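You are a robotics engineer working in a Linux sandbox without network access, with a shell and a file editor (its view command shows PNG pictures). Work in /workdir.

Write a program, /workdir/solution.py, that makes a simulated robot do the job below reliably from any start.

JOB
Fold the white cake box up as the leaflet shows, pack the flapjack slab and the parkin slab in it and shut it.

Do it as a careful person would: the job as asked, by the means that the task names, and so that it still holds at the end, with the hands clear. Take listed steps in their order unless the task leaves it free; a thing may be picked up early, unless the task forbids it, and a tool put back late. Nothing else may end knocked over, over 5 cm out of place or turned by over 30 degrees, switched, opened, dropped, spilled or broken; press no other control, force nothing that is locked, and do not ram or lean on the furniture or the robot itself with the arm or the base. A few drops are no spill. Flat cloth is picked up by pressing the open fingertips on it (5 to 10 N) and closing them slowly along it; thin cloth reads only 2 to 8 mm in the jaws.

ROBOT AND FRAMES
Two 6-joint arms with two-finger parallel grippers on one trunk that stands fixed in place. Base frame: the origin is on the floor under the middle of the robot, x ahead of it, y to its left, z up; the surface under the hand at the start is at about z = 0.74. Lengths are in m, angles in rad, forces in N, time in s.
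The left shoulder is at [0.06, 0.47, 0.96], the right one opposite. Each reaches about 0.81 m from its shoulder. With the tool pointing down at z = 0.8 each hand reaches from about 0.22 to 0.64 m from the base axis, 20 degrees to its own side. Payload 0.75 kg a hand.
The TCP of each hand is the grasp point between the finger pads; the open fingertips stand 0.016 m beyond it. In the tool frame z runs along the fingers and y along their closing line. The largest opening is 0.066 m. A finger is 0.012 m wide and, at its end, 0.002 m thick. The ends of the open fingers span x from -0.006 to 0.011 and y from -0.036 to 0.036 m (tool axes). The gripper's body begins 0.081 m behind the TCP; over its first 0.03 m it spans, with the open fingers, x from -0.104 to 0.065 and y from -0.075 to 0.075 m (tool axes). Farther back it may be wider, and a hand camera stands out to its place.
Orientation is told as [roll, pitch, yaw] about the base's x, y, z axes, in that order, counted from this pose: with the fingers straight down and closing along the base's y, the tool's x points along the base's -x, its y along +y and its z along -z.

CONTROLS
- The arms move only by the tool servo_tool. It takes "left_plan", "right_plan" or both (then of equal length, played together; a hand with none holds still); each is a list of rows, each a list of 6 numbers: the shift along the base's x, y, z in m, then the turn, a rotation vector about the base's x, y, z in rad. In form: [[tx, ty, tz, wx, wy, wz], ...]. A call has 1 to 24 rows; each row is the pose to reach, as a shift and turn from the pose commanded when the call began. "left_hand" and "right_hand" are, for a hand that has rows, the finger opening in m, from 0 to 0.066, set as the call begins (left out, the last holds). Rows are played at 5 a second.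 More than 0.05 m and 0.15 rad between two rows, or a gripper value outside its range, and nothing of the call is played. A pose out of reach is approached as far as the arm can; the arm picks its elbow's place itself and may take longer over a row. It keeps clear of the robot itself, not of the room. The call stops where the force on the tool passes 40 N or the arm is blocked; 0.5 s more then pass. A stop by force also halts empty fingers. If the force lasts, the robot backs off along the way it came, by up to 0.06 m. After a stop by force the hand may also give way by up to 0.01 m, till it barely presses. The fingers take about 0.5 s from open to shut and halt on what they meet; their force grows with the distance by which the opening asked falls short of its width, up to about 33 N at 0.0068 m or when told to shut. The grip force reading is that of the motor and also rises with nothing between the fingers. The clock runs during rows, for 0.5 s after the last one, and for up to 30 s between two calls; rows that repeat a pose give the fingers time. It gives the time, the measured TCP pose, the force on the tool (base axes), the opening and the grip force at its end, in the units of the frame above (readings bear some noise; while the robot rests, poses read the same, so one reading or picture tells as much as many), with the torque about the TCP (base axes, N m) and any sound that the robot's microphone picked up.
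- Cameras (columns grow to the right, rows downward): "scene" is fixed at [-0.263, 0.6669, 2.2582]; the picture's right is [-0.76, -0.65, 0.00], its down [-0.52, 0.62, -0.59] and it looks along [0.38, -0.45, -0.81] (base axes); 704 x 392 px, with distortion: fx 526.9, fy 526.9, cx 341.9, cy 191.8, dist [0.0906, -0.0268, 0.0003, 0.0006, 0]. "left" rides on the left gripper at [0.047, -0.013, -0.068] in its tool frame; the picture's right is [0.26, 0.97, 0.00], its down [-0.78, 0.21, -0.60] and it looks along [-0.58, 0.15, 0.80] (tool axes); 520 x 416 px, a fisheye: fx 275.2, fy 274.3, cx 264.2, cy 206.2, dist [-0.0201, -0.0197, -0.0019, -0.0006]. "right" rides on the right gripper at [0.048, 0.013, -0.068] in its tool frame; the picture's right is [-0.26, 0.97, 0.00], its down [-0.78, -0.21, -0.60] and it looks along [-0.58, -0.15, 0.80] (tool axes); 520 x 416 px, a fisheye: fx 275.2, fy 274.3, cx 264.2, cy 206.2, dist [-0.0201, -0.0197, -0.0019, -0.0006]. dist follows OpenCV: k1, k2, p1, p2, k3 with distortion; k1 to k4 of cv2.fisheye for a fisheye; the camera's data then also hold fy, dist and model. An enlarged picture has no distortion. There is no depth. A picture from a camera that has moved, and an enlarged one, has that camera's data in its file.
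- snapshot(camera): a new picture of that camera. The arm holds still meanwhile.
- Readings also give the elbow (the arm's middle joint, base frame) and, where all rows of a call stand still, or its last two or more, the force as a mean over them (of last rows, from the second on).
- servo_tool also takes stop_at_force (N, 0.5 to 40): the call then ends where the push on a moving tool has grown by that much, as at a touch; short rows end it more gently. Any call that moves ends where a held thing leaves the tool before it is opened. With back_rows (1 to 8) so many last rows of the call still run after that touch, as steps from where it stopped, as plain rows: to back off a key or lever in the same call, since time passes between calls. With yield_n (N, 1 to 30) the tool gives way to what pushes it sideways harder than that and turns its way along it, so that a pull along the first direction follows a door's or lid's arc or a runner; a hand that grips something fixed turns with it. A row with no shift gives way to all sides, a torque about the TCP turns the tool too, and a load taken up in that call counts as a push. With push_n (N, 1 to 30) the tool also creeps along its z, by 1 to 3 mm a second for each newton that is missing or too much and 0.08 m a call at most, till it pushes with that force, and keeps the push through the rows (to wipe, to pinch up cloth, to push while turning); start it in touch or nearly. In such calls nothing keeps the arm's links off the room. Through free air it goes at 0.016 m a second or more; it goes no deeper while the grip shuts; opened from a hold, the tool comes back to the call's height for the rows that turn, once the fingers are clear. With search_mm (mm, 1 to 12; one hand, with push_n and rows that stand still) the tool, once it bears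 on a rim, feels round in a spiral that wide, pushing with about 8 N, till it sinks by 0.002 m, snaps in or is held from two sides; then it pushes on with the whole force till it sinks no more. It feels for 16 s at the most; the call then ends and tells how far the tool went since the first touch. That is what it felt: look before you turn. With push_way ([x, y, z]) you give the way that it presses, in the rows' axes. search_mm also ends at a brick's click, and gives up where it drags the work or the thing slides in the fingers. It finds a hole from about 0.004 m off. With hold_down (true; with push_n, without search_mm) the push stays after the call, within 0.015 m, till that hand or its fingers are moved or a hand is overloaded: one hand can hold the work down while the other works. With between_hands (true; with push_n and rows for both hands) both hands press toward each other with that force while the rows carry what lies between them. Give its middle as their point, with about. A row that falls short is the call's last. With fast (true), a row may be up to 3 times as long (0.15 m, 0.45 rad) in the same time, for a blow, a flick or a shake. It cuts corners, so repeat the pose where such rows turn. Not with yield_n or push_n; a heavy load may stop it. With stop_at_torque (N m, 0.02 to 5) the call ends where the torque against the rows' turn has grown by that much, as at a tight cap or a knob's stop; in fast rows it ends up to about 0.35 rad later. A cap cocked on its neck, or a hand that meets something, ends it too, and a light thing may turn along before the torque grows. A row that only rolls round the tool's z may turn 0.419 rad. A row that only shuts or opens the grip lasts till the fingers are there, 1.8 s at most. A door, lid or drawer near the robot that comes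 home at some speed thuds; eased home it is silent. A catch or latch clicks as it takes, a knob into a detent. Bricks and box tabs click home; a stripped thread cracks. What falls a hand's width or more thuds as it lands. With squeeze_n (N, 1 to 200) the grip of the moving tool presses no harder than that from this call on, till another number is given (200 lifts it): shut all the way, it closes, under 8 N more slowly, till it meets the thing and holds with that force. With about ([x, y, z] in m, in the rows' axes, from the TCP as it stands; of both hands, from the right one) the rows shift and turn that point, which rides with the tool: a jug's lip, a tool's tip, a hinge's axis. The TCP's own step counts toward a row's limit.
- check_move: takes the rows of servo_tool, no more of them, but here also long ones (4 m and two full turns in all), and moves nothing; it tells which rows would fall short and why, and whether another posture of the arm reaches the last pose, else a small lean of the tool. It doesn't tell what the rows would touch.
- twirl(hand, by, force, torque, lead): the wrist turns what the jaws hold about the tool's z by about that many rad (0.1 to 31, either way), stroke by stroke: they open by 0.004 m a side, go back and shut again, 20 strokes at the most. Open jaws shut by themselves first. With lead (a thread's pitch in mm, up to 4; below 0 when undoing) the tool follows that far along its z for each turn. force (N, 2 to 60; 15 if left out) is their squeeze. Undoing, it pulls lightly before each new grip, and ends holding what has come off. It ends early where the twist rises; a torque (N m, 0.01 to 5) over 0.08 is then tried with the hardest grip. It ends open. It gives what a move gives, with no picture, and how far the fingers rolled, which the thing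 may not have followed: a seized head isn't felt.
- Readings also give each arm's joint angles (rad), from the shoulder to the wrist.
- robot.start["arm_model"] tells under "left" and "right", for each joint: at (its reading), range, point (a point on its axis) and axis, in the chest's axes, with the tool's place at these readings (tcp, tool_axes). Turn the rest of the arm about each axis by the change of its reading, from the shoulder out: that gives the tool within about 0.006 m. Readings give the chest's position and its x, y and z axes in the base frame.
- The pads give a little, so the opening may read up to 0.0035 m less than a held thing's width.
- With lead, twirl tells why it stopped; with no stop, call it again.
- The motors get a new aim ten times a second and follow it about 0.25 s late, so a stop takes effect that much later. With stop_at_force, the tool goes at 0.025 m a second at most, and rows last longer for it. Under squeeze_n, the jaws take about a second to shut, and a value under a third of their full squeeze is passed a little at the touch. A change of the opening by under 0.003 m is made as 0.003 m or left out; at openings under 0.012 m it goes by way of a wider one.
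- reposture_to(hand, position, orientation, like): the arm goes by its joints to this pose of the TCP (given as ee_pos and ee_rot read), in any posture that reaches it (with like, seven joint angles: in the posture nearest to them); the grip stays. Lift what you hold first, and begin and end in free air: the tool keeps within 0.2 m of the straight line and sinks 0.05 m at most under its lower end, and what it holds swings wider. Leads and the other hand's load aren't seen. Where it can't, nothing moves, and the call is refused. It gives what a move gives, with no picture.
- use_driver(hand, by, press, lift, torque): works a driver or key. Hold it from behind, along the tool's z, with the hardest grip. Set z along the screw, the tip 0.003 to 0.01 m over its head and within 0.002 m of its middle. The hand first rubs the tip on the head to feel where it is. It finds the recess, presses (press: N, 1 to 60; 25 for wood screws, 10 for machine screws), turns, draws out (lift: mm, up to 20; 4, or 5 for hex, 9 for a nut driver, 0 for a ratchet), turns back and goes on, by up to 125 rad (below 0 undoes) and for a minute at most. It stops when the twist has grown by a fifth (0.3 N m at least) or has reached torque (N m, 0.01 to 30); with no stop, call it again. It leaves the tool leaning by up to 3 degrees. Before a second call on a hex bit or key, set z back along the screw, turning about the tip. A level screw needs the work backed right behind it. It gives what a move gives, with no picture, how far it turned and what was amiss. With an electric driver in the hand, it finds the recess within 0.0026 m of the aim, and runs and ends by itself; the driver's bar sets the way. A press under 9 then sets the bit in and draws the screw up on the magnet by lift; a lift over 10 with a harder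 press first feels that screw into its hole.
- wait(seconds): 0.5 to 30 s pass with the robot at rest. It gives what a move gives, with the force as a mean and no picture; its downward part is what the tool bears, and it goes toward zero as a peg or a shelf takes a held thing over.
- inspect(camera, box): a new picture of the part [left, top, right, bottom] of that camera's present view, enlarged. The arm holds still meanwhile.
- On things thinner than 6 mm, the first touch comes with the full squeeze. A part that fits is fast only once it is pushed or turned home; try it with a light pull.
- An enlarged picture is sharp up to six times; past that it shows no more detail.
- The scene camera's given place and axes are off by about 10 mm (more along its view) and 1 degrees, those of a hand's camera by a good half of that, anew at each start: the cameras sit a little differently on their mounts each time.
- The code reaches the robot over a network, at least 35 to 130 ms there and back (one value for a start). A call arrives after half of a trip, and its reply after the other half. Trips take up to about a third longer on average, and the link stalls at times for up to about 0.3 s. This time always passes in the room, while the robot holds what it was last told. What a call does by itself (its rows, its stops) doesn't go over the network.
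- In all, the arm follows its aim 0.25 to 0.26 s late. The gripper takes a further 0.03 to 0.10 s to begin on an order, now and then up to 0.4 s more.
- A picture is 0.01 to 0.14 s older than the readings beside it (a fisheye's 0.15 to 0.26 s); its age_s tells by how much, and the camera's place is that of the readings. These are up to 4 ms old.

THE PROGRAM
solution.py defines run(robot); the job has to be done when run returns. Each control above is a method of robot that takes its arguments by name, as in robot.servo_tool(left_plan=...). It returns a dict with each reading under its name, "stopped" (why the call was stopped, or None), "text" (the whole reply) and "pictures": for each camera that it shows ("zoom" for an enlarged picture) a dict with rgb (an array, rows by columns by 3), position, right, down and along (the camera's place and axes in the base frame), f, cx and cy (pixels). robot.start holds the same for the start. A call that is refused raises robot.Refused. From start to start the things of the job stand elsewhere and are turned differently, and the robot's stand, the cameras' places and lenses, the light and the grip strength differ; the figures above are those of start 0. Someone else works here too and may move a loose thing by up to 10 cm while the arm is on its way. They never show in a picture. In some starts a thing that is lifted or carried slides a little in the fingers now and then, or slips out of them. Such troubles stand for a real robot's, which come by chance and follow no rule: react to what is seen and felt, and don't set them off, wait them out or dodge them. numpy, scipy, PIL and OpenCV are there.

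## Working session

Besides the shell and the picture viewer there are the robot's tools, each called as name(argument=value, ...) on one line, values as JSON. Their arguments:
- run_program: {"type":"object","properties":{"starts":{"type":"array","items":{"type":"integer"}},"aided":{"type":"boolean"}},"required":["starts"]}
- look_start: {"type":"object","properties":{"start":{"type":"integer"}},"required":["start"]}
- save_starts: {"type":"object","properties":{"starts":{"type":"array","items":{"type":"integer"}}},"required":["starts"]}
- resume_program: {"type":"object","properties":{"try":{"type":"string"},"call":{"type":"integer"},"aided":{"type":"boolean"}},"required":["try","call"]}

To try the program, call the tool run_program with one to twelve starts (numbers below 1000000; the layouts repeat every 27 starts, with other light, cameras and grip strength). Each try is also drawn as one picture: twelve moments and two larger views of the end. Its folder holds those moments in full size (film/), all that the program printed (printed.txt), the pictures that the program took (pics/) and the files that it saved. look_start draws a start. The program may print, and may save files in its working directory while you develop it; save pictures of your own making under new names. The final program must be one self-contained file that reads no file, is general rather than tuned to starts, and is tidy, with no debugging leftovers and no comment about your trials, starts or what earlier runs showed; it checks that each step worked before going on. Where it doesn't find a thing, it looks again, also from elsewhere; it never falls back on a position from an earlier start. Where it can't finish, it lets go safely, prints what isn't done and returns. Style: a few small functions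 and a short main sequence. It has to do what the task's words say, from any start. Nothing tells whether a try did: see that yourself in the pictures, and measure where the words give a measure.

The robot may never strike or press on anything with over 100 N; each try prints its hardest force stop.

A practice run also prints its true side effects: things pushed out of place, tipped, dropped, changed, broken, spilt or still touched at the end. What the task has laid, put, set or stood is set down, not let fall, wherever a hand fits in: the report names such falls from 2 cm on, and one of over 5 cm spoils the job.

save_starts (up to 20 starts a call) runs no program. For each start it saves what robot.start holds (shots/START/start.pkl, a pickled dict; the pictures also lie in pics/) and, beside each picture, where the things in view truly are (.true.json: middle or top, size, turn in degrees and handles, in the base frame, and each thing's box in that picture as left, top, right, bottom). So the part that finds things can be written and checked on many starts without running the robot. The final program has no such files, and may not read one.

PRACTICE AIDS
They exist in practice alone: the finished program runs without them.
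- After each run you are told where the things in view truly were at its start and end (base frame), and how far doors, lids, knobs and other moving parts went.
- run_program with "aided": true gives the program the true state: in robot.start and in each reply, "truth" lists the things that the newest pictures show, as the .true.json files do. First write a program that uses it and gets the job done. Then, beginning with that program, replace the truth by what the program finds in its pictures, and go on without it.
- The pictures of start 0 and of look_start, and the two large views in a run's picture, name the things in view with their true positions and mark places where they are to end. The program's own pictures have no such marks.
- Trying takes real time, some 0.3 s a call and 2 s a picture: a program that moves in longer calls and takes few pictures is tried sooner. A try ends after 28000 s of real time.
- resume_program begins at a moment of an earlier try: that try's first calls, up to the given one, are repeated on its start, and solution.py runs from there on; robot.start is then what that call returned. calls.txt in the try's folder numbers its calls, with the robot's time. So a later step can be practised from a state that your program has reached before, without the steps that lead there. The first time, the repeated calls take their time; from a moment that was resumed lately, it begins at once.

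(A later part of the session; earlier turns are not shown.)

```bash
cd /workdir/f; ls -la; wc -l *.py; ls /workdir/runs | tail -20
```

```text
total 144
drwxr-xr-x 2 agent agent  4096 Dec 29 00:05 .
drwxr-xr-x 9 agent agent  4096 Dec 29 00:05 ..
-rw-r--r-- 1 agent agent 15825 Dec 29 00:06 a_core.py
-rw-r--r-- 1 agent agent  2679 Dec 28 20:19 b_box.py
-rwxr-xr-x 1 agent agent   593 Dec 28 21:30 c.py
-rw-r--r-- 1 agent agent 14476 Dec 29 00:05 c_see.py
-rw-r--r-- 1 agent agent  7386 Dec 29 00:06 d_moves.py
-rw-r--r-- 1 agent agent  3812 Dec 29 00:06 dry.py
-rw-r--r-- 1 agent agent 22348 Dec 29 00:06 e_steps.py
-rw-r--r-- 1 agent agent   279 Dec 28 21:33 ed.py
-rw-r--r-- 1 agent agent  3745 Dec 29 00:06 g_main.py
-rwxr-xr-x 1 agent agent   187 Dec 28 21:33 lg.sh
-rw-r--r-- 1 agent agent  1096 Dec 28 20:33 lib.py
-rwxr-xr-x 1 agent agent   755 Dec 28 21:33 mk.py
-rw-r--r-- 1 agent agent  2303 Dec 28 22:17 replay.py
-rw-r--r-- 1 agent agent  1437 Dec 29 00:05 scan.py
-rw-r--r-- 1 agent agent   548 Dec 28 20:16 t0.py
-rw-r--r-- 1 agent agent   968 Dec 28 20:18 t1.py
-rw-r--r-- 1 agent agent  2371 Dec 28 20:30 t2.py
-rw-r--r-- 1 agent agent  1170 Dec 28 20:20 t3.py
-rw-r--r-- 1 agent agent   964 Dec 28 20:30 t4.py
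-rw-r--r-- 1 agent agent  8219 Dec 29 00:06 z_dev.py
  383 a_core.py
   49 b_box.py
   11 c.py
  276 c_see.py
  192 d_moves.py
   70 dry.py
  450 e_steps.py
    4 ed.py
   81 g_main.py
   16 lib.py
   12 mk.py
   34 replay.py
   29 scan.py
    8 t0.py
   16 t1.py
   28 t2.py
   13 t3.py
   11 t4.py
  111 z_dev.py
 1794 total
054_start18
054_start25
054_start5
055_start11
055_start2
055_start21
055_start5
055_start8
057_start0
057_start11
057_start12
057_start14
057_start2
057_start23
057_start35
057_start45
057_start47
057_start5
057_start52
057_start7
```

```bash
cd /workdir/f; cat a_core.py b_box.py
```

```text
import re

import cv2
import numpy as np
from scipy.ndimage import map_coordinates
from scipy.optimize import least_squares
from scipy.spatial.transform import Rotation

# Lengths are in mm throughout; they become metres only where the robot is called.
TABLE = 740.0
HANDS = ("left", "right")


class Failed(Exception):
    """A step could not be done."""


# ---------------------------------------------------------------- geometry

def vec(*a):
    return np.array(a, float)


def unit(v):
    return v / np.maximum(np.linalg.norm(v, axis=-1, keepdims=True), 1e-9)


def turn(w):
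    """Rotation matrix of a rotation vector."""
    return cv2.Rodrigues(np.asarray(w, float))[0]


def turn_of(R):
    return Rotation.from_matrix(R).as_rotvec()


def rx(a):
    return turn((a, 0, 0))


def ry(a):
    return turn((0, a, 0))


def rz(a):
    return turn((0, 0, a))


def pose(R=np.eye(3), p=(0, 0, 0)):
    T = np.eye(4)
    T[:3, :3], T[:3, 3] = R, p
    return T


def nudge(x):
    """Small pose from a shift and a rotation vector."""
    return pose(turn(x[3:6]), x[:3])


def inv(T):
    return pose(T[:3, :3].T, -T[:3, :3].T @ T[:3, 3])


def put(T, points):
    return np.asarray(points, float) @ T[:3, :3].T + T[:3, 3]


def blend(A, B, t):
    w = turn_of(B[:3, :3] @ A[:3, :3].T)
    return pose(turn(w * t) @ A[:3, :3], A[:3, 3] + (B[:3, 3] - A[:3, 3]) * t)


def gap(A, B):
    """Distance and angle between two poses."""
    return np.linalg.norm(A[:3, 3] - B[:3, 3]), np.linalg.norm(turn_of(A[:3, :3] @ B[:3, :3].T))


def on_table(x, y, yaw):
    """The pose of a spot: x, y and a turn in degrees."""
    return pose(rz(np.radians(yaw)), (x, y, TABLE))


def spot_of(T):
    return vec(T[0, 3], T[1, 3], np.degrees(np.arctan2(T[1, 0], T[0, 0])))


# ---------------------------------------------------------------- the arms

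SIGN = {"left": -1, "right": 1}
SHOULDER = {"left": vec(60, 470, 960), "right": vec(60, -470, 960)}
UPPER_ARM, FOREARM, HAND = vec(59.55, 0, 300), 300.0, 199.7
JOINT_RANGE = np.array([[-3.05, 3.05], [-1.81, 1.22], [0.3, 3.1], [-3.05, 3.05], [-1.83, 2.19], [-3.05, 3.05]])
FLANGE = np.array([[0, 0, 1.0], [0, 1, 0], [-1, 0, 0]])
DOWN = np.diag([-1.0, 1, -1])
MIRROR = np.diag([1.0, -1, 1, 1])
FRICTION = vec(0.003, 0.001, 0.001, 0.0025, 0.002, 0.004)  # how far an unloaded joint trails its aim, rad
LOAD_FRICTION = vec(0, 0.0014, 0.0019, 0, 0, 0)  # how much further for each N m that it bears
LOAD_SAG = vec(0, 0.0026, 0.0027, 0, 0, 0)  # how far it sags for each N m
STIFFNESS = vec(160, 265, 280, 40, 85, 20) * 1000  # N mm per rad
MOUNT = {"left": pose(turn((-0.5436, -0.4185, 1.264)), (47.5, -12.6, -67.6)),
         "right": pose(turn((-0.4483, -0.5823, 1.759)), (47.6, 12.7, -68.6))}
OPEN = 66.0
FREE = (0, 0, 0)
REST = vec(0.9, 0.5, 1.2, 0, 0.6, 0)
TIP = vec(3.4, 0, 15)  # middle of the ends of the shut fingers, in the tool frame


def other(hand):
    return HANDS[hand == HANDS[0]]


def forward(hand, q):
    s = SIGN[hand]
    upper = rz(s * q[0]) @ ry(q[1])
    fore = upper @ ry(q[2] - np.pi / 2)
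    R = fore @ rx(s * q[3]) @ ry(q[4]) @ rx(s * q[5])
    return pose(R @ FLANGE, SHOULDER[hand] + upper @ UPPER_ARM + FOREARM * fore[:, 0] + HAND * R[:, 0])


def inverse(hand, T, near=None):
    """Joint angles for a tool pose, with the wrist posture nearest to near; None if it is too far away."""
    s, length = SIGN[hand], np.linalg.norm(UPPER_ARM)
    w = T[:3, 3] - HAND * T[:3, 2] - SHOULDER[hand]
    heading, r, d = np.arctan2(w[1], w[0]), np.hypot(w[0], w[1]), np.linalg.norm(w)
    c = (length ** 2 + d * d - FOREARM ** 2) / (2 * length * d)
    if c >= 1:
        return None
    rise = np.arctan2(w[2], r) + np.arccos(c)
    shoulder = np.arctan2(UPPER_ARM[2], UPPER_ARM[0]) - rise
    pitch = -np.arctan2(w[2] - length * np.sin(rise), r - length * np.cos(rise))
    M = (rz(heading) @ ry(pitch)).T @ T[:3, :3] @ FLANGE.T
    q = vec(s * heading, shoulder, pitch - shoulder + np.pi / 2, s * np.arctan2(M[1, 0], -M[2, 0]),
            np.arccos(np.clip(M[0, 0], -1, 1)), s * np.arctan2(M[0, 1], M[0, 2]))
    if near is None:
        return q
    return min([near + wrapped(o - near) for o in (q, flipped(q))], key=lambda o: np.abs(o - near).sum())


def wrapped(a):
    return (a + np.pi) % (2 * np.pi) - np.pi


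def flipped(q):
    """The wrist's other posture for the same tool pose."""
    return wrapped(q * (1, 1, 1, 1, -1, 1) + (0, 0, 0, np.pi, 0, np.pi))


def weight_load(q):
    """Moments of the arm's own weight about its joints, N m."""
    pitch = q[1] + q[2] - np.pi / 2
    hand = np.cos(pitch) * np.cos(q[4]) - np.sin(pitch) * np.sin(q[4]) * np.cos(q[3])
    elbow = 3.7 * np.cos(pitch) + 0.62 * hand
    return vec(0, elbow + 0.0212 * (ry(q[1]) @ UPPER_ARM)[0], elbow, 0, 0, 0)


def joint_room(q):
    return -1 if q is None else min((q - JOINT_RANGE[:, 0]).min(), (JOINT_RANGE[:, 1] - q).min())


def lean(heading, tilt, roll=0):
    """Tool axes: fingers tilted from straight down toward a heading, then rolled (degrees)."""
    return rz(np.radians(heading)) @ ry(-np.radians(tilt)) @ DOWN @ rz(np.radians(roll))


def spin(T, point, axis, degrees):
    """The pose T turned about an axis through point."""
    return pose(p=point) @ pose(turn(unit(vec(*axis)) * np.radians(degrees))) @ pose(p=-vec(*point)) @ T


def raised(T, height):
    return pose(p=(0, 0, height)) @ T


def backed(T, distance):
    """The tool pose drawn back along its fingers."""
    return T @ pose(p=(0, 0, -distance))


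def tool_at(point, R, part=TIP):
    """Tool pose that has the given part of the tool at point."""
    return pose(R, np.asarray(point, float) - R @ part)


class Arm:
    """One arm: its calibration, its last command and the state of its joints' friction."""

    def __init__(self, name, reading):
        self.name = self.hand = name  # what the robot calls it, and the side on which the program takes it to be
        self.mirror = np.eye(4)  # takes the program's world to the robot's
        self.error = np.zeros(12)  # shift and turn of the shoulder, then the joints' offsets
        self.mount, self.white, self.clear = MOUNT[name], None, None  # its camera's place, white and unhidden pixels
        self.grip = OPEN  # the opening last asked for
        self.read(reading)
        self.restart()

    def read(self, reading):
        R = Rotation.from_euler("xyz", reading[self.name + "_ee_rot"]).as_matrix() @ DOWN
        joints = np.delete(reading[self.name + "_joint angles"], 2)
        q = inverse(self.name, pose(R, np.array(reading[self.name + "_ee_pos"]) * 1000), joints)
        self.q = joints if q is None else q
        self.force = put(self.mirror, reading[self.name + "_ft_force"])
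        self.opening = reading[self.name + "_opening"] * 1000

    def reflect(self):
        self.hand, self.mirror, self.mount = other(self.hand), MIRROR, MIRROR @ self.mount
        self.error = self.error * (1, -1, 1, -1, 1, -1, 1, 1, 1, 1, 1, 1)

    def restart(self):
        self.command, self.aim = forward(self.name, self.q), self.q
        self.slack, self.sag, self.push = np.zeros(6), np.zeros(6), np.zeros(3)

    def footing(self, error):
        S = pose(p=SHOULDER[self.hand])
        return S @ nudge(error[:6]) @ inv(S)

    def tool(self, q=None, error=None):
        """True tool pose at these joint readings."""
        error = self.error if error is None else error
        return self.footing(error) @ forward(self.hand, (self.q if q is None else q) + error[6:])

    def joints(self, T, near=None):
        """Joint readings at which the tool is truly at T."""
        q = inverse(self.hand, inv(self.footing(self.error)) @ T, None if near is None else near + self.error[6:])
        return None if q is None else q - self.error[6:]

    def lag(self, part=TIP):
        """How far a part of the tool is from where it should be."""
        return put(self.tool(), part) - put(self.tool(self.aim), part)

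    def reachable(self, T, near):
        q = self.joints(T, near)
        if joint_room(q) < 0:
            raise Failed(f"the {self.name} arm cannot reach its work")
        return q

    def row(self, state, origin):
        """The servo row for a state (joint angles, push), leading the joints by their friction; None takes that lead off."""
        if state is None:
            self.slack = np.zeros(6)
        else:
            self.slack = np.clip(self.slack + (state[:6] - self.aim) / 0.002, -1, 1)
            self.aim, self.push = state[:6], state[6:]
        load = weight_load(self.aim)
        lead = (FRICTION + LOAD_FRICTION * np.abs(load)) * self.slack - LOAD_SAG * load - self.sag
        self.command = forward(self.name, self.aim + lead + self.strain(self.aim))
        return [*((self.command[:3, 3] - origin[:3, 3]) / 1000), *turn_of(self.command[:3, :3] @ origin[:3, :3].T)]

    def strain(self, q):
        """How far the joints must be led for the fingertips to press with the force self.push."""
        if not self.push.any():
            return 0
        tip = put(forward(self.hand, q), TIP)
        return vec(*[(put(forward(self.hand, q + d), TIP) - tip) @ self.push for d in np.eye(6) * 1e-4]) * 1e4 / STIFFNESS

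    def learn_sag(self):
        """In free air: take what the joints fell short by as their sag."""
        self.sag = self.sag + self.q - self.aim
        self.aim = self.q


class Rig:
    """The robot, moved in true (calibrated) poses."""

    def __init__(self, robot):
        self.robot = robot
        self.arms = {h: Arm(h, robot.start) for h in HANDS}
        self.clicks, self.doubted = 0, np.zeros(3)
        self.edge = 0.0  # where the table begins

    def reflect(self):
        """From now on, see and move everything in a mirror that swaps left and right."""
        for arm in self.arms.values():
            arm.reflect()
        self.arms = {arm.hand: arm for arm in self.arms.values()}

    def call(self, control, **arguments):
        reply = getattr(self.robot, control)(**arguments)
        if "left_ee_pos" in reply:
            for arm in self.arms.values():
                arm.read(reply)
            self.clicks += reply["text"].count("click")
        return reply

    def play(self, tracks, grips=None, rest=False, **options):
        """Run joint tracks (hand: list of joint angles and push) together; rest takes the lead off at the end."""
        steps = list(range(min(map(len, tracks.values())))) + [None] * rest
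        for first in range(0, len(steps), 24):
            arguments = dict(options)
            for hand, track in tracks.items():
                arm, origin = self.arms[hand], self.arms[hand].command
                arguments[arm.name + "_plan"] = [arm.row(None if k is None else track[k], origin) for k in steps[first:first + 24]]
                if grips and hand in grips:
                    arm.grip = grips[hand]
                    arguments[arm.name + "_hand"] = arm.grip / 1000
            reply = self.call("servo_tool", **arguments)
            stopped = reply["stopped"] or ("a pose is out of reach" if "out of reach" in reply["text"] else None)
            released = re.search(r"row (\d+).*left the tool", stopped or "")
            if released and any(self.arms[hand].grip > 0 for hand in tracks):
                return self.go_on(tracks, first + int(released[1]) - 1, rest, options)
            if stopped:
                for arm in self.arms.values():
                    arm.restart()
                raise Failed(stopped)

    def go_on(self, tracks, row, rest, options):
        """Card that comes free of opened fingers ends a call and takes the push off both arms: play the rest of it."""
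        tracks = {hand: track[min(row, len(track) - 1):] for hand, track in tracks.items()}
        count = min(map(len, tracks.values()))
        for hand, arm in self.arms.items():
            arm.command = forward(arm.name, arm.q)
            tracks.setdefault(hand, [np.r_[arm.aim, arm.push]] * count)
        self.play(tracks, None, rest, **options)

    def move_both(self, paths, step=6.0, grips=None, hold=0, **options):
        """The hands' fingertips go straight from stop to stop, in step; a stop is a pose or (pose, push)."""
        P = pose(p=TIP)
        tracks = {hand: [np.r_[self.arms[hand].aim, self.arms[hand].push]] for hand in paths}
        for stops in zip(*paths.values()):
            legs, count = [], 1
            for (hand, track), stop in zip(tracks.items(), stops):
                arm, force = self.arms[hand], track[-1][6:]
                T, push = stop if isinstance(stop, tuple) else (stop, force)
                A, B, change = arm.tool(track[-1][:6]) @ P, T @ P, vec(*push) - force
                distance, angle = gap(A, B)
                count = max(count, int(np.ceil(max(distance / step, angle / min(0.1, step / 60), np.linalg.norm(change) / 7))))
                legs.append((arm, track, A, B, force, change))
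            for arm, track, A, B, force, change in legs:
                for t in (np.arange(count) + 1) / count:
                    track.append(np.r_[arm.reachable(blend(A, B, t) @ inv(P), track[-1][:6]), force + change * t])
        self.play({hand: track[1:] + track[-1:] * hold for hand, track in tracks.items()}, grips, **options)

    def move(self, hand, *stops, grip=None, **options):
        self.move_both({hand: stops}, grips=None if grip is None else {hand: grip}, **options)

    def swing(self, hand, q, grip=None):
        """Go through free air, straight in the joints' angles."""
        arm = self.arms[hand]
        path = [arm.tool(arm.aim + (q - arm.aim) * t) for t in np.linspace(0, 1, 13)]
        need = max(max(d / 33, a / 0.11) for d, a in map(gap, path, path[1:]))
        count = int(np.ceil(max(12 * need, np.abs(q - arm.aim).max() / 0.2, 1)))
        track = [np.r_[arm.aim + (q - arm.aim) * min((k + 1) / count, 1), FREE] for k in range(count + 2)]
        self.play({hand: track}, None if grip is None else {hand: grip}, rest=True)

    def posture(self, hand, q):
        """Go through free air to these joint angles, in whichever posture the wrist is now."""
        arm = self.arms[hand]
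        for detour in (None, 0, 1, -1):
            try:
                if detour is not None:
                    self.rejoint(hand, (arm.q + q) / 2 + vec(0.1 * detour, -0.12, 0, 0, 0, 0))
                return self.rejoint(hand, q)
            except self.robot.Refused:
                continue
        raise Failed(f"the {arm.name} arm finds no way to its work")

    def rejoint(self, hand, q):
        arm = self.arms[hand]
        goal = forward(arm.name, q - LOAD_SAG * weight_load(q))
        self.call("reposture_to", hand=arm.name, position=list(goal[:3, 3] / 1000), like=list(np.insert(q, 2, 0)),
                  orientation=list(Rotation.from_matrix(goal[:3, :3] @ DOWN).as_euler("xyz")))
        arm.restart()
        arm.command, arm.aim = goal, q

    def settle(self, hand, T, within=1.0):
        """In free air: correct until the fingertips are at their goal."""
        arm = self.arms[hand]
        for _ in range(4):
            off = np.linalg.norm(put(arm.tool(), TIP) - put(T, TIP))
            if np.linalg.norm(arm.force) > 13:
                raise Failed(f"the {arm.name} hand has met something on its way")
            arm.learn_sag()
            if off < within:
                return
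            self.move(hand, T, step=10, hold=2, rest=True)

    def reach(self, hand, *poses, step=25.0, grip=None, within=1.2):
        """Go through free air and end exactly at the last pose."""
        self.move(hand, *[(T, FREE) for T in poses], step=step, grip=grip, hold=2, rest=True)
        self.settle(hand, poses[-1], within)

    def picture(self, hand):
        arm = self.arms[hand]
        return View(arm, self.call("snapshot", camera=arm.name)["pictures"][arm.name])


# ---------------------------------------------------------------- the box

CARD = 3.0
# Panels of the blank: parent, the way outward from the crease, the crease's place along that way, outline.
# The blank's x runs toward its far side and its y toward the lid; the near panels mirror the far ones.
# The crease between the base and the back wall lies on the table, and those two panels' angles count from it.
PANELS = {
    "base": (None, (0, -1), -76.5, [(81.5, -76.5), (81.5, 76.5)]),
    "far side": ("base", (1, 0), 81.5, [(81.5, -73.3), (130, -73.3), (130, 73.3), (81.5, 73.3)]),
    "far front ear": ("far side", (0, -1), 73.3, [(84.7, -73.3), (84.7, -131.7), (118, -131.7), (128, -111.5), (128, -73.3)]),
    "far back ear": ("far side", (0, 1), 73.3, [(128, 73.3), (128, 108), (118, 127.3), (85, 127.3), (85, 73.3)]),
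    "front wall": ("base", (0, -1), 76.5, [(83.3, -124.6), (83.3, -82), (82, -76.5)]),
    "wall top": ("front wall", (0, -1), 124.6, [(79, -131.3), (79, -124.6)]),
    "inner wall": ("wall top", (0, -1), 131.3, [(28.5, -176), (30.5, -179), (60.5, -179), (62.5, -176), (75.5, -176), (79, -131.3)]),
    "back wall": (None, (0, 1), 76.5, [(82, 76.5), (82, 124.7)]),
    "lid": ("back wall", (0, 1), 124.7, [(78.3, 124.7), (78.3, 130), (77, 130), (77, 259.7), (78.3, 259.7), (78.3, 267.8)]),
    "far wing": ("lid", (1, 0), 77, [(77, 130), (85.5, 131.3), (93.5, 136.5), (101.5, 145.5), (109.7, 158), (117.7, 173.7), (117.7, 244.5), (77, 260)]),
    "flap": ("lid", (0, 1), 267.8, [(72, 267.8), (61, 306.6)]),
}
for name, (parent, way, place, outline) in list(PANELS.items()):
    mirrored = np.array(outline)[::-1] * (-1, 1)
    if "far" in name:
        PANELS[name] = (parent, way, place, np.array(outline))
        PANELS[name.replace("far", "near")] = (parent.replace("far", "near"), (-way[0], way[1]), place, mirrored)
    else:
        PANELS[name] = (parent, way, place, np.r_[outline, mirrored])


class Box:
    """Where the blank lies on the table and how far each crease is folded (degrees)."""

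    def __init__(self, spot, angles=None):
        self.spot, self.angles = vec(*spot), angles or dict.fromkeys(PANELS, 0.0)
        self.pose = on_table(*self.spot)

    def at(self, *spot):
        return Box(spot, self.angles)

    def folded(self, angles):
        return Box(self.spot, {**self.angles, **angles})

    def place(self, name):
        """Takes a panel's points from the flat blank to where they are now."""
        if name is None:
            return self.pose
        parent, (x, y), place, _ = PANELS[name]
        return self.place(parent) @ spin(np.eye(4), (x * place, y * place, CARD / 2), (y, -x, 0), self.angles[name])
```

```bash
cd /workdir/f; cat c_see.py d_moves.py
```

```text
# ---------------------------------------------------------------- pictures

def table_grid(x, y, cell, height=0.0):
    """Points on or over the table between the limits x and y; rows run along y."""
    return np.stack(np.broadcast_arrays(*np.meshgrid(np.arange(*x, cell), np.arange(*y, cell)), TABLE + height), -1)


def sample(image, pixels, order=1):
    """An image's values at these pixels; zero outside it."""
    if image.ndim == 3:
        return np.stack([sample(image[..., k], pixels) for k in range(3)], -1)
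    return map_coordinates(image, [pixels[..., 1], pixels[..., 0]], order=order)


def ramp(value, low, high):
    return np.clip((value - low) / (high - low), 0, 1)


class View:
    """A picture of a hand's fisheye camera, its colours balanced on the white card."""

    def __init__(self, arm, data):
        given = pose(np.array([data["right"], data["down"], data["along"]]).T, np.array(data["position"]) * 1000)
        self.arm, self.q = arm, inverse(arm.name, given @ inv(MOUNT[arm.name]), arm.q)
        self.focal, self.centre, self.dist = vec(data["f"], data["fy"]), vec(data["cx"], data["cy"]), data["dist"]
        self.rgb = cv2.GaussianBlur(np.asarray(data["rgb"], np.float32), (0, 0), 0.7)
        if arm.white is None:
            seen = sample(self.rgb, self.project(table_grid((200, 560), (-350, 350), 5))).reshape(-1, 3)
            white = np.median(seen[seen[:, 2] >= np.percentile(seen[:, 2], 88)], 0)
            arm.white = np.float32(white / white.max())
            arm.clear = np.ones(self.rgb.shape[:2], np.float32)
        self.rgb /= arm.white
        tint = np.log((self.rgb[..., 2] + 2) / (self.rgb[..., 0] + 2))
        card = ramp(tint, -0.2, -0.12) * ramp(self.rgb[..., 2], 60, 110)
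        self.kind = card - ramp(tint, -0.22, -0.32) * ramp(self.rgb[..., 0], 40, 70)

    def camera(self, error=None):
        return self.arm.tool(self.q, error) @ self.arm.mount

    def cardness(self):
        """For each pixel: 1 for card, -1 for wood, 0 for what is too dark to tell or hidden by the fingers."""
        return self.kind * self.arm.clear

    def project(self, points, camera=None):
        Q = put(inv(self.camera() if camera is None else camera), points)
        r = np.hypot(Q[..., 0], Q[..., 1])
        a = np.minimum(np.arctan2(r, Q[..., 2]), 1.35)
        bent = a * np.polyval([*self.dist[::-1], 1], a * a)
        return Q[..., :2] * (bent / np.maximum(r, 1e-9))[..., None] * self.focal + self.centre

    def across(self, points, tangents, camera):
        """Pixels of points on edges, and the edges' normals in the picture."""
        u = self.project(points, camera)
        t = unit(self.project(points + tangents, camera) - u)
        return u, np.c_[-t[:, 1], t[:, 0]]


FINGER_EDGES = np.array([[18.27, 22.32, -33.87], [8.33, 1.77, 14.8], [8.33, 0, 14.8], [-1.53, -0.07, 14.8], [-24.26, 6.09, -49.71]])
MOUNT_SPREAD = vec(6, 6, 6, 0.007, 0.007, 0.007)


def find_mount(arm, views):
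    """Find the hand camera's true place on the gripper from the outline of the open fingers."""
    points, tangents = [], []
    for s in (-1, 1):
        V = (FINGER_EDGES + (0, arm.opening / 2, 0)) * (1, s, 1)
        for a, ts in ((0, np.linspace(0.1, 0.95, 14)), (2, np.linspace(0.25, 0.75, 4)), (3, np.linspace(0.05, 0.85, 16))):
            points += [V[a] + (V[a + 1] - V[a]) * t for t in ts]
            tangents += [unit(V[a + 1] - V[a]) * s] * len(ts)
    brightest, x = np.max([v.rgb.max(2) for v in views], 0), np.zeros(6)

    def camera(x):
        return pose(turn(x[3:]) @ MOUNT[arm.name][:3, :3], MOUNT[arm.name][:3, 3] + x[:3])

    def miss(x):
        return ((views[0].project(points, camera(x)) - found) * n).sum(1)[good]

    for span in (40, 30, 16, 8, 4, 3):
        u, n = views[0].across(np.array(points), np.array(tangents), camera(x))
        offsets = np.arange(-span - 1, span + 1.1, 0.5)
        light = sample(brightest, u[:, None] + offsets[:, None] * n[:, None])
        score = (light[:, 4:] - light[:, :-4]) * (light[:, :-4] < 0.7 * light[:, 4:]) * (np.minimum.accumulate(light, 1)[:, :-4] < 135)
        weight = score ** 2 * (np.abs(np.arange(score.shape[1]) - score.argmax(1)[:, None]) < 4)
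        found, good = u + (weight @ offsets[2:-2] / (weight.sum(1) + 1e-9))[:, None] * n, score.max(1) > 20
        x = least_squares(lambda x: np.r_[miss(x), x / MOUNT_SPREAD * span / 8], x, x_scale=MOUNT_SPREAD, loss="cauchy",
                          f_scale=span / 5, max_nfev=12).x
    arm.mount = camera(x)
    arm.clear = cv2.erode(np.float32(brightest > 125), np.ones((5, 5)))
    return np.sum(np.abs(miss(x)) < 0.7) / len(points)


# ---------------------------------------------------------------- finding the box

def along_outline(outline, spacing, inset):
    """Points along an anticlockwise outline, with their outward normals."""
    rows = []
    for a, b in zip(outline, np.roll(outline, -1, 0)):
        length = np.linalg.norm(b - a)
        for t in np.arange(inset, length - inset + 1e-6, spacing):
            rows.append([*(a + (b - a) * t / length), 0, (b[1] - a[1]) / length, (a[0] - b[0]) / length, 0])
    return np.array(rows).reshape(-1, 6)


FACES = {name: along_outline(panel[3], 10, 0)[:, :3] for name, panel in PANELS.items()}
RIMS = [along_outline(panel[3], 4, 3) for panel in PANELS.values()]
RIM, RIM_PANEL = np.concatenate(RIMS), np.concatenate([np.full(len(rim), k) for k, rim in enumerate(RIMS)])
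CELL = 5
GROUND = table_grid((50, 750), (-600, 600), CELL)


def shadow(box, shape, project):
    """Which pixels the card covers under a projection."""
    mask = np.zeros(shape[:2], np.uint8)
    for name, outline in FACES.items():
        for face in project(put(box.place(name), [outline, outline + (0, 0, CARD)])):
            cv2.fillPoly(mask, [np.int32(face * 8)], 1, shift=3)
    return mask


def search(box, views, turns, reach, play=0):
    """Shift and turn the box to where it best covers the card in the views, each of which may be off by play."""
    def onto_ground(points):
        drop = (eye[2] - TABLE) / np.maximum(eye[2] - points[..., 2:], 30)
        return ((eye + (points - eye) * drop) - GROUND[0, 0])[..., :2] / CELL

    maps = [(view.camera()[:3, 3], sample(view.cardness(), view.project(GROUND))) for view in views]
    cells, results = reach // CELL, []
    for angle in turns:
        trial, total = box.at(*(box.spot + (0, 0, angle))), 0
        for eye, cardness in maps:
            mask = shadow(trial, GROUND.shape, onto_ground)
            pattern = 1.5 * np.float32(mask) - 0.5 * cv2.dilate(mask, np.ones((9, 9)))
            score = cv2.matchTemplate(np.float32(np.pad(cardness, cells)), np.float32(pattern), cv2.TM_CCORR)
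            total = total + cv2.dilate(score, np.ones((2 * play // CELL + 1,) * 2))
        total = cv2.GaussianBlur(total, (0, 0), play / CELL + 0.3)
        row, column = np.unravel_index(total.argmax(), total.shape)
        results.append((total.max(), trial.spot + ((column - cells) * CELL, (row - cells) * CELL, 0)))
    return box.at(*max(results, key=lambda r: r[0])[1])


def places(box):
    return np.array([box.place(name) for name in PANELS])


def carry(frames, points):
    """Each point by its own frame."""
    return np.einsum("nij,nj->ni", frames[:, :3, :3], points) + frames[:, :3, 3]


def silhouette(view, box, camera):
    """The rim points that should stand against the table: index, flat point, pixel and outward normal."""
    frames = places(box)
    eye = np.array([put(inv(T), camera[:3, 3]) for T in frames])[RIM_PANEL]
    points = RIM[:, :3].copy()
    points[:, 2] = CARD * ((eye[:, 2] > CARD / 2) != (((eye - points) * RIM[:, 3:]).sum(1) > 0))
    frames = frames[RIM_PANEL]
    here = carry(frames, points)
    u, n = view.across(here, carry(frames, points + np.cross((0, 0, 1), RIM[:, 3:])) - here, camera)
    n *= np.sign(((view.project(carry(frames, points + RIM[:, 3:]), camera) - u) * n).sum(1))[:, None]
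    free = 1 - shadow(box, np.multiply(view.rgb.shape, 3), lambda p: view.project(p, camera) * 3)
    beyond = u[:, None] + vec(0.7, 2, 4, 6)[:, None] * n[:, None]
    keep = (sample(free, beyond * 3, 0) * sample(view.arm.clear, beyond, 0)).all(1) & (unit(put(inv(camera), here))[:, 2] > 0.45)
    return np.flatnonzero(keep), points[keep], u[keep], n[keep]


def card_edges(view, u, n, span):
    """Along each normal: offsets, and how much the picture there looks like a step from card to wood."""
    offsets = np.arange(-span - 2.5, span + 2.6, 0.5)
    pixels = u[:, None] + offsets[:, None] * n[:, None]
    blue, cardness = sample(view.rgb[..., 2], pixels), sample(view.cardness(), pixels)
    step = np.maximum(blue[:, 4:-6] - blue[:, 6:-4], 0) / (blue[:, :-10] + 1)
    return offsets[5:-5], (step * (cardness[:, :-10] > 0.1) * (cardness[:, 10:] < -0.1) / 0.15) ** 2


def align(model, views, spread, blurs):
    """Fit model(x) -> (box, camera poses) to the card's edges in the views; spread is how far x may be from zero.
    Gives x, and for each view the share of the box's outline that was found."""
    x = np.zeros(len(spread))
    for blur in blurs:
        box, cameras = model(x)
        trials = [(places(b), c) for b, c in (model(x + d) for d in np.diag(spread * 0.01))]
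        slopes, edges = [], []
        for k, view in enumerate(views):
            index, points, u, n = silhouette(view, box, cameras[k])
            slopes.append(np.array([((view.project(carry(f[RIM_PANEL[index]], points), c[k]) - u) * n).sum(1) for f, c in trials]).T * 100)
            offsets, likely = card_edges(view, u, n, np.ceil(3 * blur + 1))
            edges.append(likely / np.maximum(likely.sum(1, keepdims=True), 2))
        J, likely, change = np.concatenate(slopes), np.concatenate(edges), np.zeros(len(x))
        for _ in range(6):
            chance = likely * np.exp(-0.5 * ((offsets - (J @ change)[:, None]) / blur) ** 2)
            total = chance.sum(1)
            weight, target = total / (total + 0.05), chance @ offsets / (total + 1e-9)
            trust = J.T * weight / (1.5 * blur) ** 2
            change = np.linalg.solve(trust @ J + np.eye(len(x)), trust @ target - x / spread)
        x = x + change * spread
    return x, [part.sum() / (len(part) + 10) for part in np.split(weight > 0.5, np.cumsum([len(e) for e in edges])[:-1])]


ARM_SPREAD = np.r_[8, 8, 4, np.radians([0.7, 0.7, 0.7, 1, 1, 1, 3, 3, 1.5])]


def calibrate(arms, views, box):
    """Fit both arms' errors and the flat blank's place to the views together."""
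    def model(x):
        return box.at(*(box.spot + x[:3])), [view.camera(x[3:].reshape(2, -1)[arms.index(view.arm)]) for view in views]

    x, found = align(model, views, np.r_[40, 40, 8, ARM_SPREAD, ARM_SPREAD], (24, 18, 13, 9, 6, 4, 2.5, 1.5, 1, 1))
    return model(x)[0], x[3:].reshape(2, -1), found


def cover(box, views):
    """By how many pixels the box covers more card than wood."""
    return sum((shadow(box, view.rgb.shape, lambda p: view.project(p, camera)) * view.cardness()).sum()
               for view in views for camera in [view.camera()])


def refine(box, views, panels=()):
    """The box put right by the views, above all in these panels' angles, and how much of its outline they show."""
    def model(x):
        angles = {name: box.angles[name] + d for name, d in zip(spread, x[3:])}
        return box.at(*(box.spot + x[:3])).folded(angles), [view.camera() for view in views]

    spread = {name: 3 for name in ("base", "back wall", "far side", "near side") if box.angles[name] > 15}
    spread.update({name: 4 for name in PANELS if PANELS[name][0] in spread and "ear" in name and box.angles[name] < 50})
    spread.update(dict.fromkeys(panels, 6))
    x, found = align(model, views, np.r_[8, 8, 3, list(spread.values())], (4, 2.5, 1.5, 1, 1))
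    return model(x)[0], np.mean(found)


def track(box, views, panels):
    """Like refine, for a box that may be far from where it was and panels that may be at any angle."""
    expected = box.angles
    for turns, reach in ((range(-48, 49, 4), 200), (range(-6, 7, 2), 40), (range(-2, 3, 2), 15)):
        box = search(box, views, turns, reach)
        for name in panels:
            trials = [box.folded({name: a}) for a in np.arange(0, 105, 4.0)]
            box = max(trials, key=lambda b: cover(b, views) - abs(b.angles[name] - expected[name]))
    return refine(box, views, panels)


def table_edge(views):
    """Where the wood begins in all views alike; zero if that is too near the robot to matter."""
    grid, votes = table_grid((230, 360), (-400, 400), 2), 0
    for view in views:
        pixels = view.project(grid)
        shades, wood = np.log(sample(view.rgb, pixels) + 10), sample(view.cardness(), pixels) < -0.5
        step = np.abs(shades[:, 6:] - shades[:, :-6]).max(2) > 0.25
        votes = votes + (step & wood[:, 6:] & (sample(view.arm.clear, pixels)[:, :-6] > 0.5)).mean(0) / len(views)
    return grid[0, votes.argmax() + 3, 0] * (votes.max() > 0.12)


# ---------------------------------------------------------------- finding the slabs

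SLAB = vec(110, 50, 20)
BANDS = {"parkin slab": ((1, -2, 1), 0.35, 0.6), "flapjack slab": ((-1, 1, 0), 0.0, 0.15)}  # a mix of log R, G, B and its limits


def find_slab(view, name, x, y, cell):
    """The best match for a slab's band and label between the limits x and y: its score and its spot."""
    grid = table_grid(x, y, cell, SLAB[2] + 1)
    shades = np.log(sample(view.rgb, view.project(grid)) + 4)
    mix, low, high = BANDS[name]
    band = np.float32(ramp(shades @ mix, low, high) * (shades.max(2) > np.log(40)))
    label = np.float32(ramp(shades[..., 2] - shades[..., 0], -0.3, -0.15) * ramp(shades[..., 2], np.log(80), np.log(120)))
    around, results = table_grid((-44, 44 + cell), (-44, 44 + cell), cell), []
    for yaw in np.arange(0, 180, 2.0):
        u, v, _ = np.moveaxis(np.abs(around @ rz(np.radians(yaw))), 2, 0)
        inside = ramp(u, 24.5, 22.5) * ramp(v, 26, 24)
        parts = [inside * ramp(v, 9.5, 11.5), inside * ramp(v, 11.5, 9.5), ramp(u, 22.5, 24.5) * (u < 34) * (v < 25)]
        stripes, middle, ends = (np.float32(part / part.sum()) for part in parts)
        score = np.sqrt(np.maximum(cv2.filter2D(band, -1, stripes - ends - middle / 2), 0) * (cv2.filter2D(label, -1, middle - ends) + 0.2).clip(0))
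        row, column = np.unravel_index(score.argmax(), score.shape)
        results.append((score.max(), vec(*grid[row, column, :2], yaw)))
    return max(results, key=lambda r: r[0])


# ---------------------------------------------------------------- moves of a hand

FRONT, BACK = "right", "left"  # the hands at the box's front wall and at its lid
SHUT, HARD = 0.0, 200
TRIES, ATTEMPTS = 3, 4


def down(force):
    return vec(0, 0, -force)


def outpost(hand, x, y, z, heading, tilt, roll):
    """A tool pose given for the left hand, or its mirror image for the right one."""
    s = SIGN[hand]
    return pose(lean(s * heading, tilt, s * roll), (x, -s * y, z))


def touching(point, R, way=(0, 0, -1)):
    """Tool pose that has at point the corner of the shut fingertips that is foremost along way."""
    return tool_at(point, R, max((vec(x, y, 15) for x in (-1.5, 8.3) for y in (-1.8, 1.8)), key=lambda corner: R @ corner @ way))


def site(rig, x, y, yaw, room):
    """A spot for the box that has this much room to the table's edge."""
    return vec(max(x, rig.edge + room), y, yaw)


def wrist_for(arm, poses):
    """Joint angles at the first pose, in the wrist's posture that keeps clear of the joints' ends along all of them."""
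    def room(q):
        least = min(joint_room(q), 0.3)
        for A, B in zip(poses, poses[1:]):
            for t in (0.25, 0.5, 0.75, 1):
                q = arm.joints(blend(A, B, t), q)
                least = min(least, joint_room(q))
        return least

    q = arm.joints(poses[0])
    if q is None or max(room(q), room(flipped(q))) < 0:
        raise Failed(f"the {arm.name} arm cannot reach its work")
    return max(q, flipped(q), key=room)


def aloft(arm, q):
    """The joint angles q with the arm raised at the shoulder till the hand is above everything on the table."""
    raise_by = np.clip((1000 - arm.tool(q)[2, 3]) / 450, 0, 0.5)
    return q - (0, raise_by, 0, 0, 0, 0)


PARK = (340, 340, 1040, 90, 30, 0)


def park(rig, hand):
    """Stand a free hand, open, at its own end of the table, its camera toward the work."""
    arm = rig.arms[hand]
    q = arm.reachable(outpost(hand, *PARK), REST)
    if np.abs(arm.aim - q).max() > 0.01:
        rig.swing(hand, aloft(arm, arm.aim), OPEN)
        rig.posture(hand, q)


def hover(rig, hand, poses, grip=None):
    """Bring a free hand down from on high to the first of these poses."""
    arm = rig.arms[hand]
    q = wrist_for(arm, poses)
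    rig.posture(hand, aloft(arm, q))
    rig.swing(hand, q, grip)


def confirm(rig, hand, box):
    """Check that the box is still where it was seen; a place that was doubted and then seen again is trusted."""
    seen, found = refine(box, [rig.picture(hand)])
    if (found < 0.35 or np.abs(seen.spot - box.spot).max() > 25) and np.abs(box.spot - rig.doubted).max() > 5:
        rig.doubted = box.spot
        raise Failed("the box has been moved")


def glance(rig, hand, box):
    """The box that the other hand holds, put right by a picture from this parked one."""
    seen, found = refine(box, [rig.picture(hand)])
    if found < 0.35:
        raise Failed("the box has slipped from the fingers")
    return seen


def come(rig, hand, path, opening, back=35, up=90, watch=None, within=1.2):
    """Bring a free hand to the start of a path: to above it, then down, then along its fingers.
    On the way it checks that the box watch has not been moved."""
    poses = [stop[0] if isinstance(stop, tuple) else stop for stop in path]
    behind = backed(poses[0], back)
    hover(rig, hand, [raised(behind, up), behind] + poses, OPEN if watch else opening)
    if watch:
        confirm(rig, hand, watch)
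    rig.reach(hand, behind, step=18, grip=opening, within=3 if back else within)
    if back:
        rig.reach(hand, poses[0], step=8, within=within)


def shut(rig, hand, squeeze=HARD):
    """Close the fingers where the hand stands; gives the opening that is left."""
    arm = rig.arms[hand]
    rig.move(hand, arm.tool(arm.aim), grip=SHUT, hold=4, squeeze_n=squeeze)
    return arm.opening


def pinch(rig, hand, squeeze=HARD):
    if not 0.7 < shut(rig, hand, squeeze) < 22:
        raise Failed("the fingers have missed the wall of the box")


def leave(rig, hand, opening, back, up):
    """Stop pushing, set the fingers and draw the hand back along them, then up."""
    arm = rig.arms[hand]
    T = arm.tool(arm.aim)
    rig.move(hand, (T, FREE), grip=opening, hold=3)
    rig.move(hand, backed(T, back), raised(backed(T, back), up), step=15, squeeze_n=HARD)


def let_go(rig):
    """Get both hands clear of whatever they were doing."""
    for hand in (BACK, FRONT):
        arm = rig.arms[hand]
        arm.aim = arm.q
        if arm.tool()[2, 3] < 980:
            try:
                leave(rig, hand, min(arm.opening + 12, OPEN), 40, 0)
            except Failed:
                arm.aim = arm.q
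        park(rig, hand)


def press(rig, hand, box, x, y, R, force):
    """Hold the flat card down with the shut fingertips; gives the hand's pose."""
    T = box.pose @ touching((x, y, CARD), R)
    come(rig, hand, [raised(T, 8)], SHUT, back=0, up=70, watch=box, within=3)
    rig.move(hand, T, (T, down(force)), step=4)
    return T


# ---------------------------------------------------------------- looking

LOOKS = [PARK, (365, 70, 910, 58, 15, 0), (415, 70, 890, 90, 15, -60), (365, 45, 860, 20, 20, -100), (390, 95, 860, 100, 25, 70),
         (375, 95, 850, 90, 40, 180), (345, 50, 860, 20, 20, 55), (390, 110, 900, -90, 12, 180)]
ELSEWHERE = [(340, 140, 1040, 70, 10, 0), (300, 250, 1040, 30, 10, 0)]


def tour(rig, hand, stations):
    """Pictures from these stations, beginning and ending parked."""
    arm, views = rig.arms[hand], []
    for station in stations:
        rig.swing(hand, arm.reachable(outpost(hand, *station), arm.aim), OPEN)
        arm.learn_sag()
        views.append(rig.picture(hand))
    rig.swing(hand, arm.reachable(outpost(hand, *PARK), arm.aim))
    return views


def survey(rig):
    """Find the flat blank, calibrate the cameras and arms on it, and have its lid to the left."""
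    arms = list(rig.arms.values())
    for _ in range(TRIES):
        for hand in HANDS:
            park(rig, hand)
        views = {hand: tour(rig, hand, LOOKS) for hand in HANDS}
        mounted = min(find_mount(rig.arms[hand], views[hand]) for hand in HANDS)
        views = views["left"] + views["right"]
        box, errors, found = calibrate(arms, views, search(Box((380, 0, 0)), views, range(-90, 270, 10), 250, play=25))
        if mounted > 0.6 and np.mean(found) > 0.65 and sorted(found)[1] > 0.4:
            for arm, error in zip(arms, errors):
                arm.error = error
            rig.edge = table_edge(views)
            x, y, yaw = box.spot
            if yaw > 90:
                rig.reflect()
            return Box((x, -y, 180 - yaw)) if yaw > 90 else box
    raise Failed("the flat box cannot be made out")


def look(rig, guesses, panels=()):
    """Park the hands and find the box and the angles of these panels, starting from each guess, the likeliest first."""
    for hand in HANDS:
        park(rig, hand)
    views = [rig.picture(hand) for hand in HANDS]
    for _ in range(2):
        results = [track(guess, views, panels) for guess in guesses]
        box, found = results[np.argmax([cover(box, views) - 80 * k for k, (box, _) in enumerate(results)])]
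        if found > 0.45:
            return box
        views = tour(rig, "left", ELSEWHERE) + tour(rig, "right", ELSEWHERE)
    raise Failed("the box cannot be made out")
```

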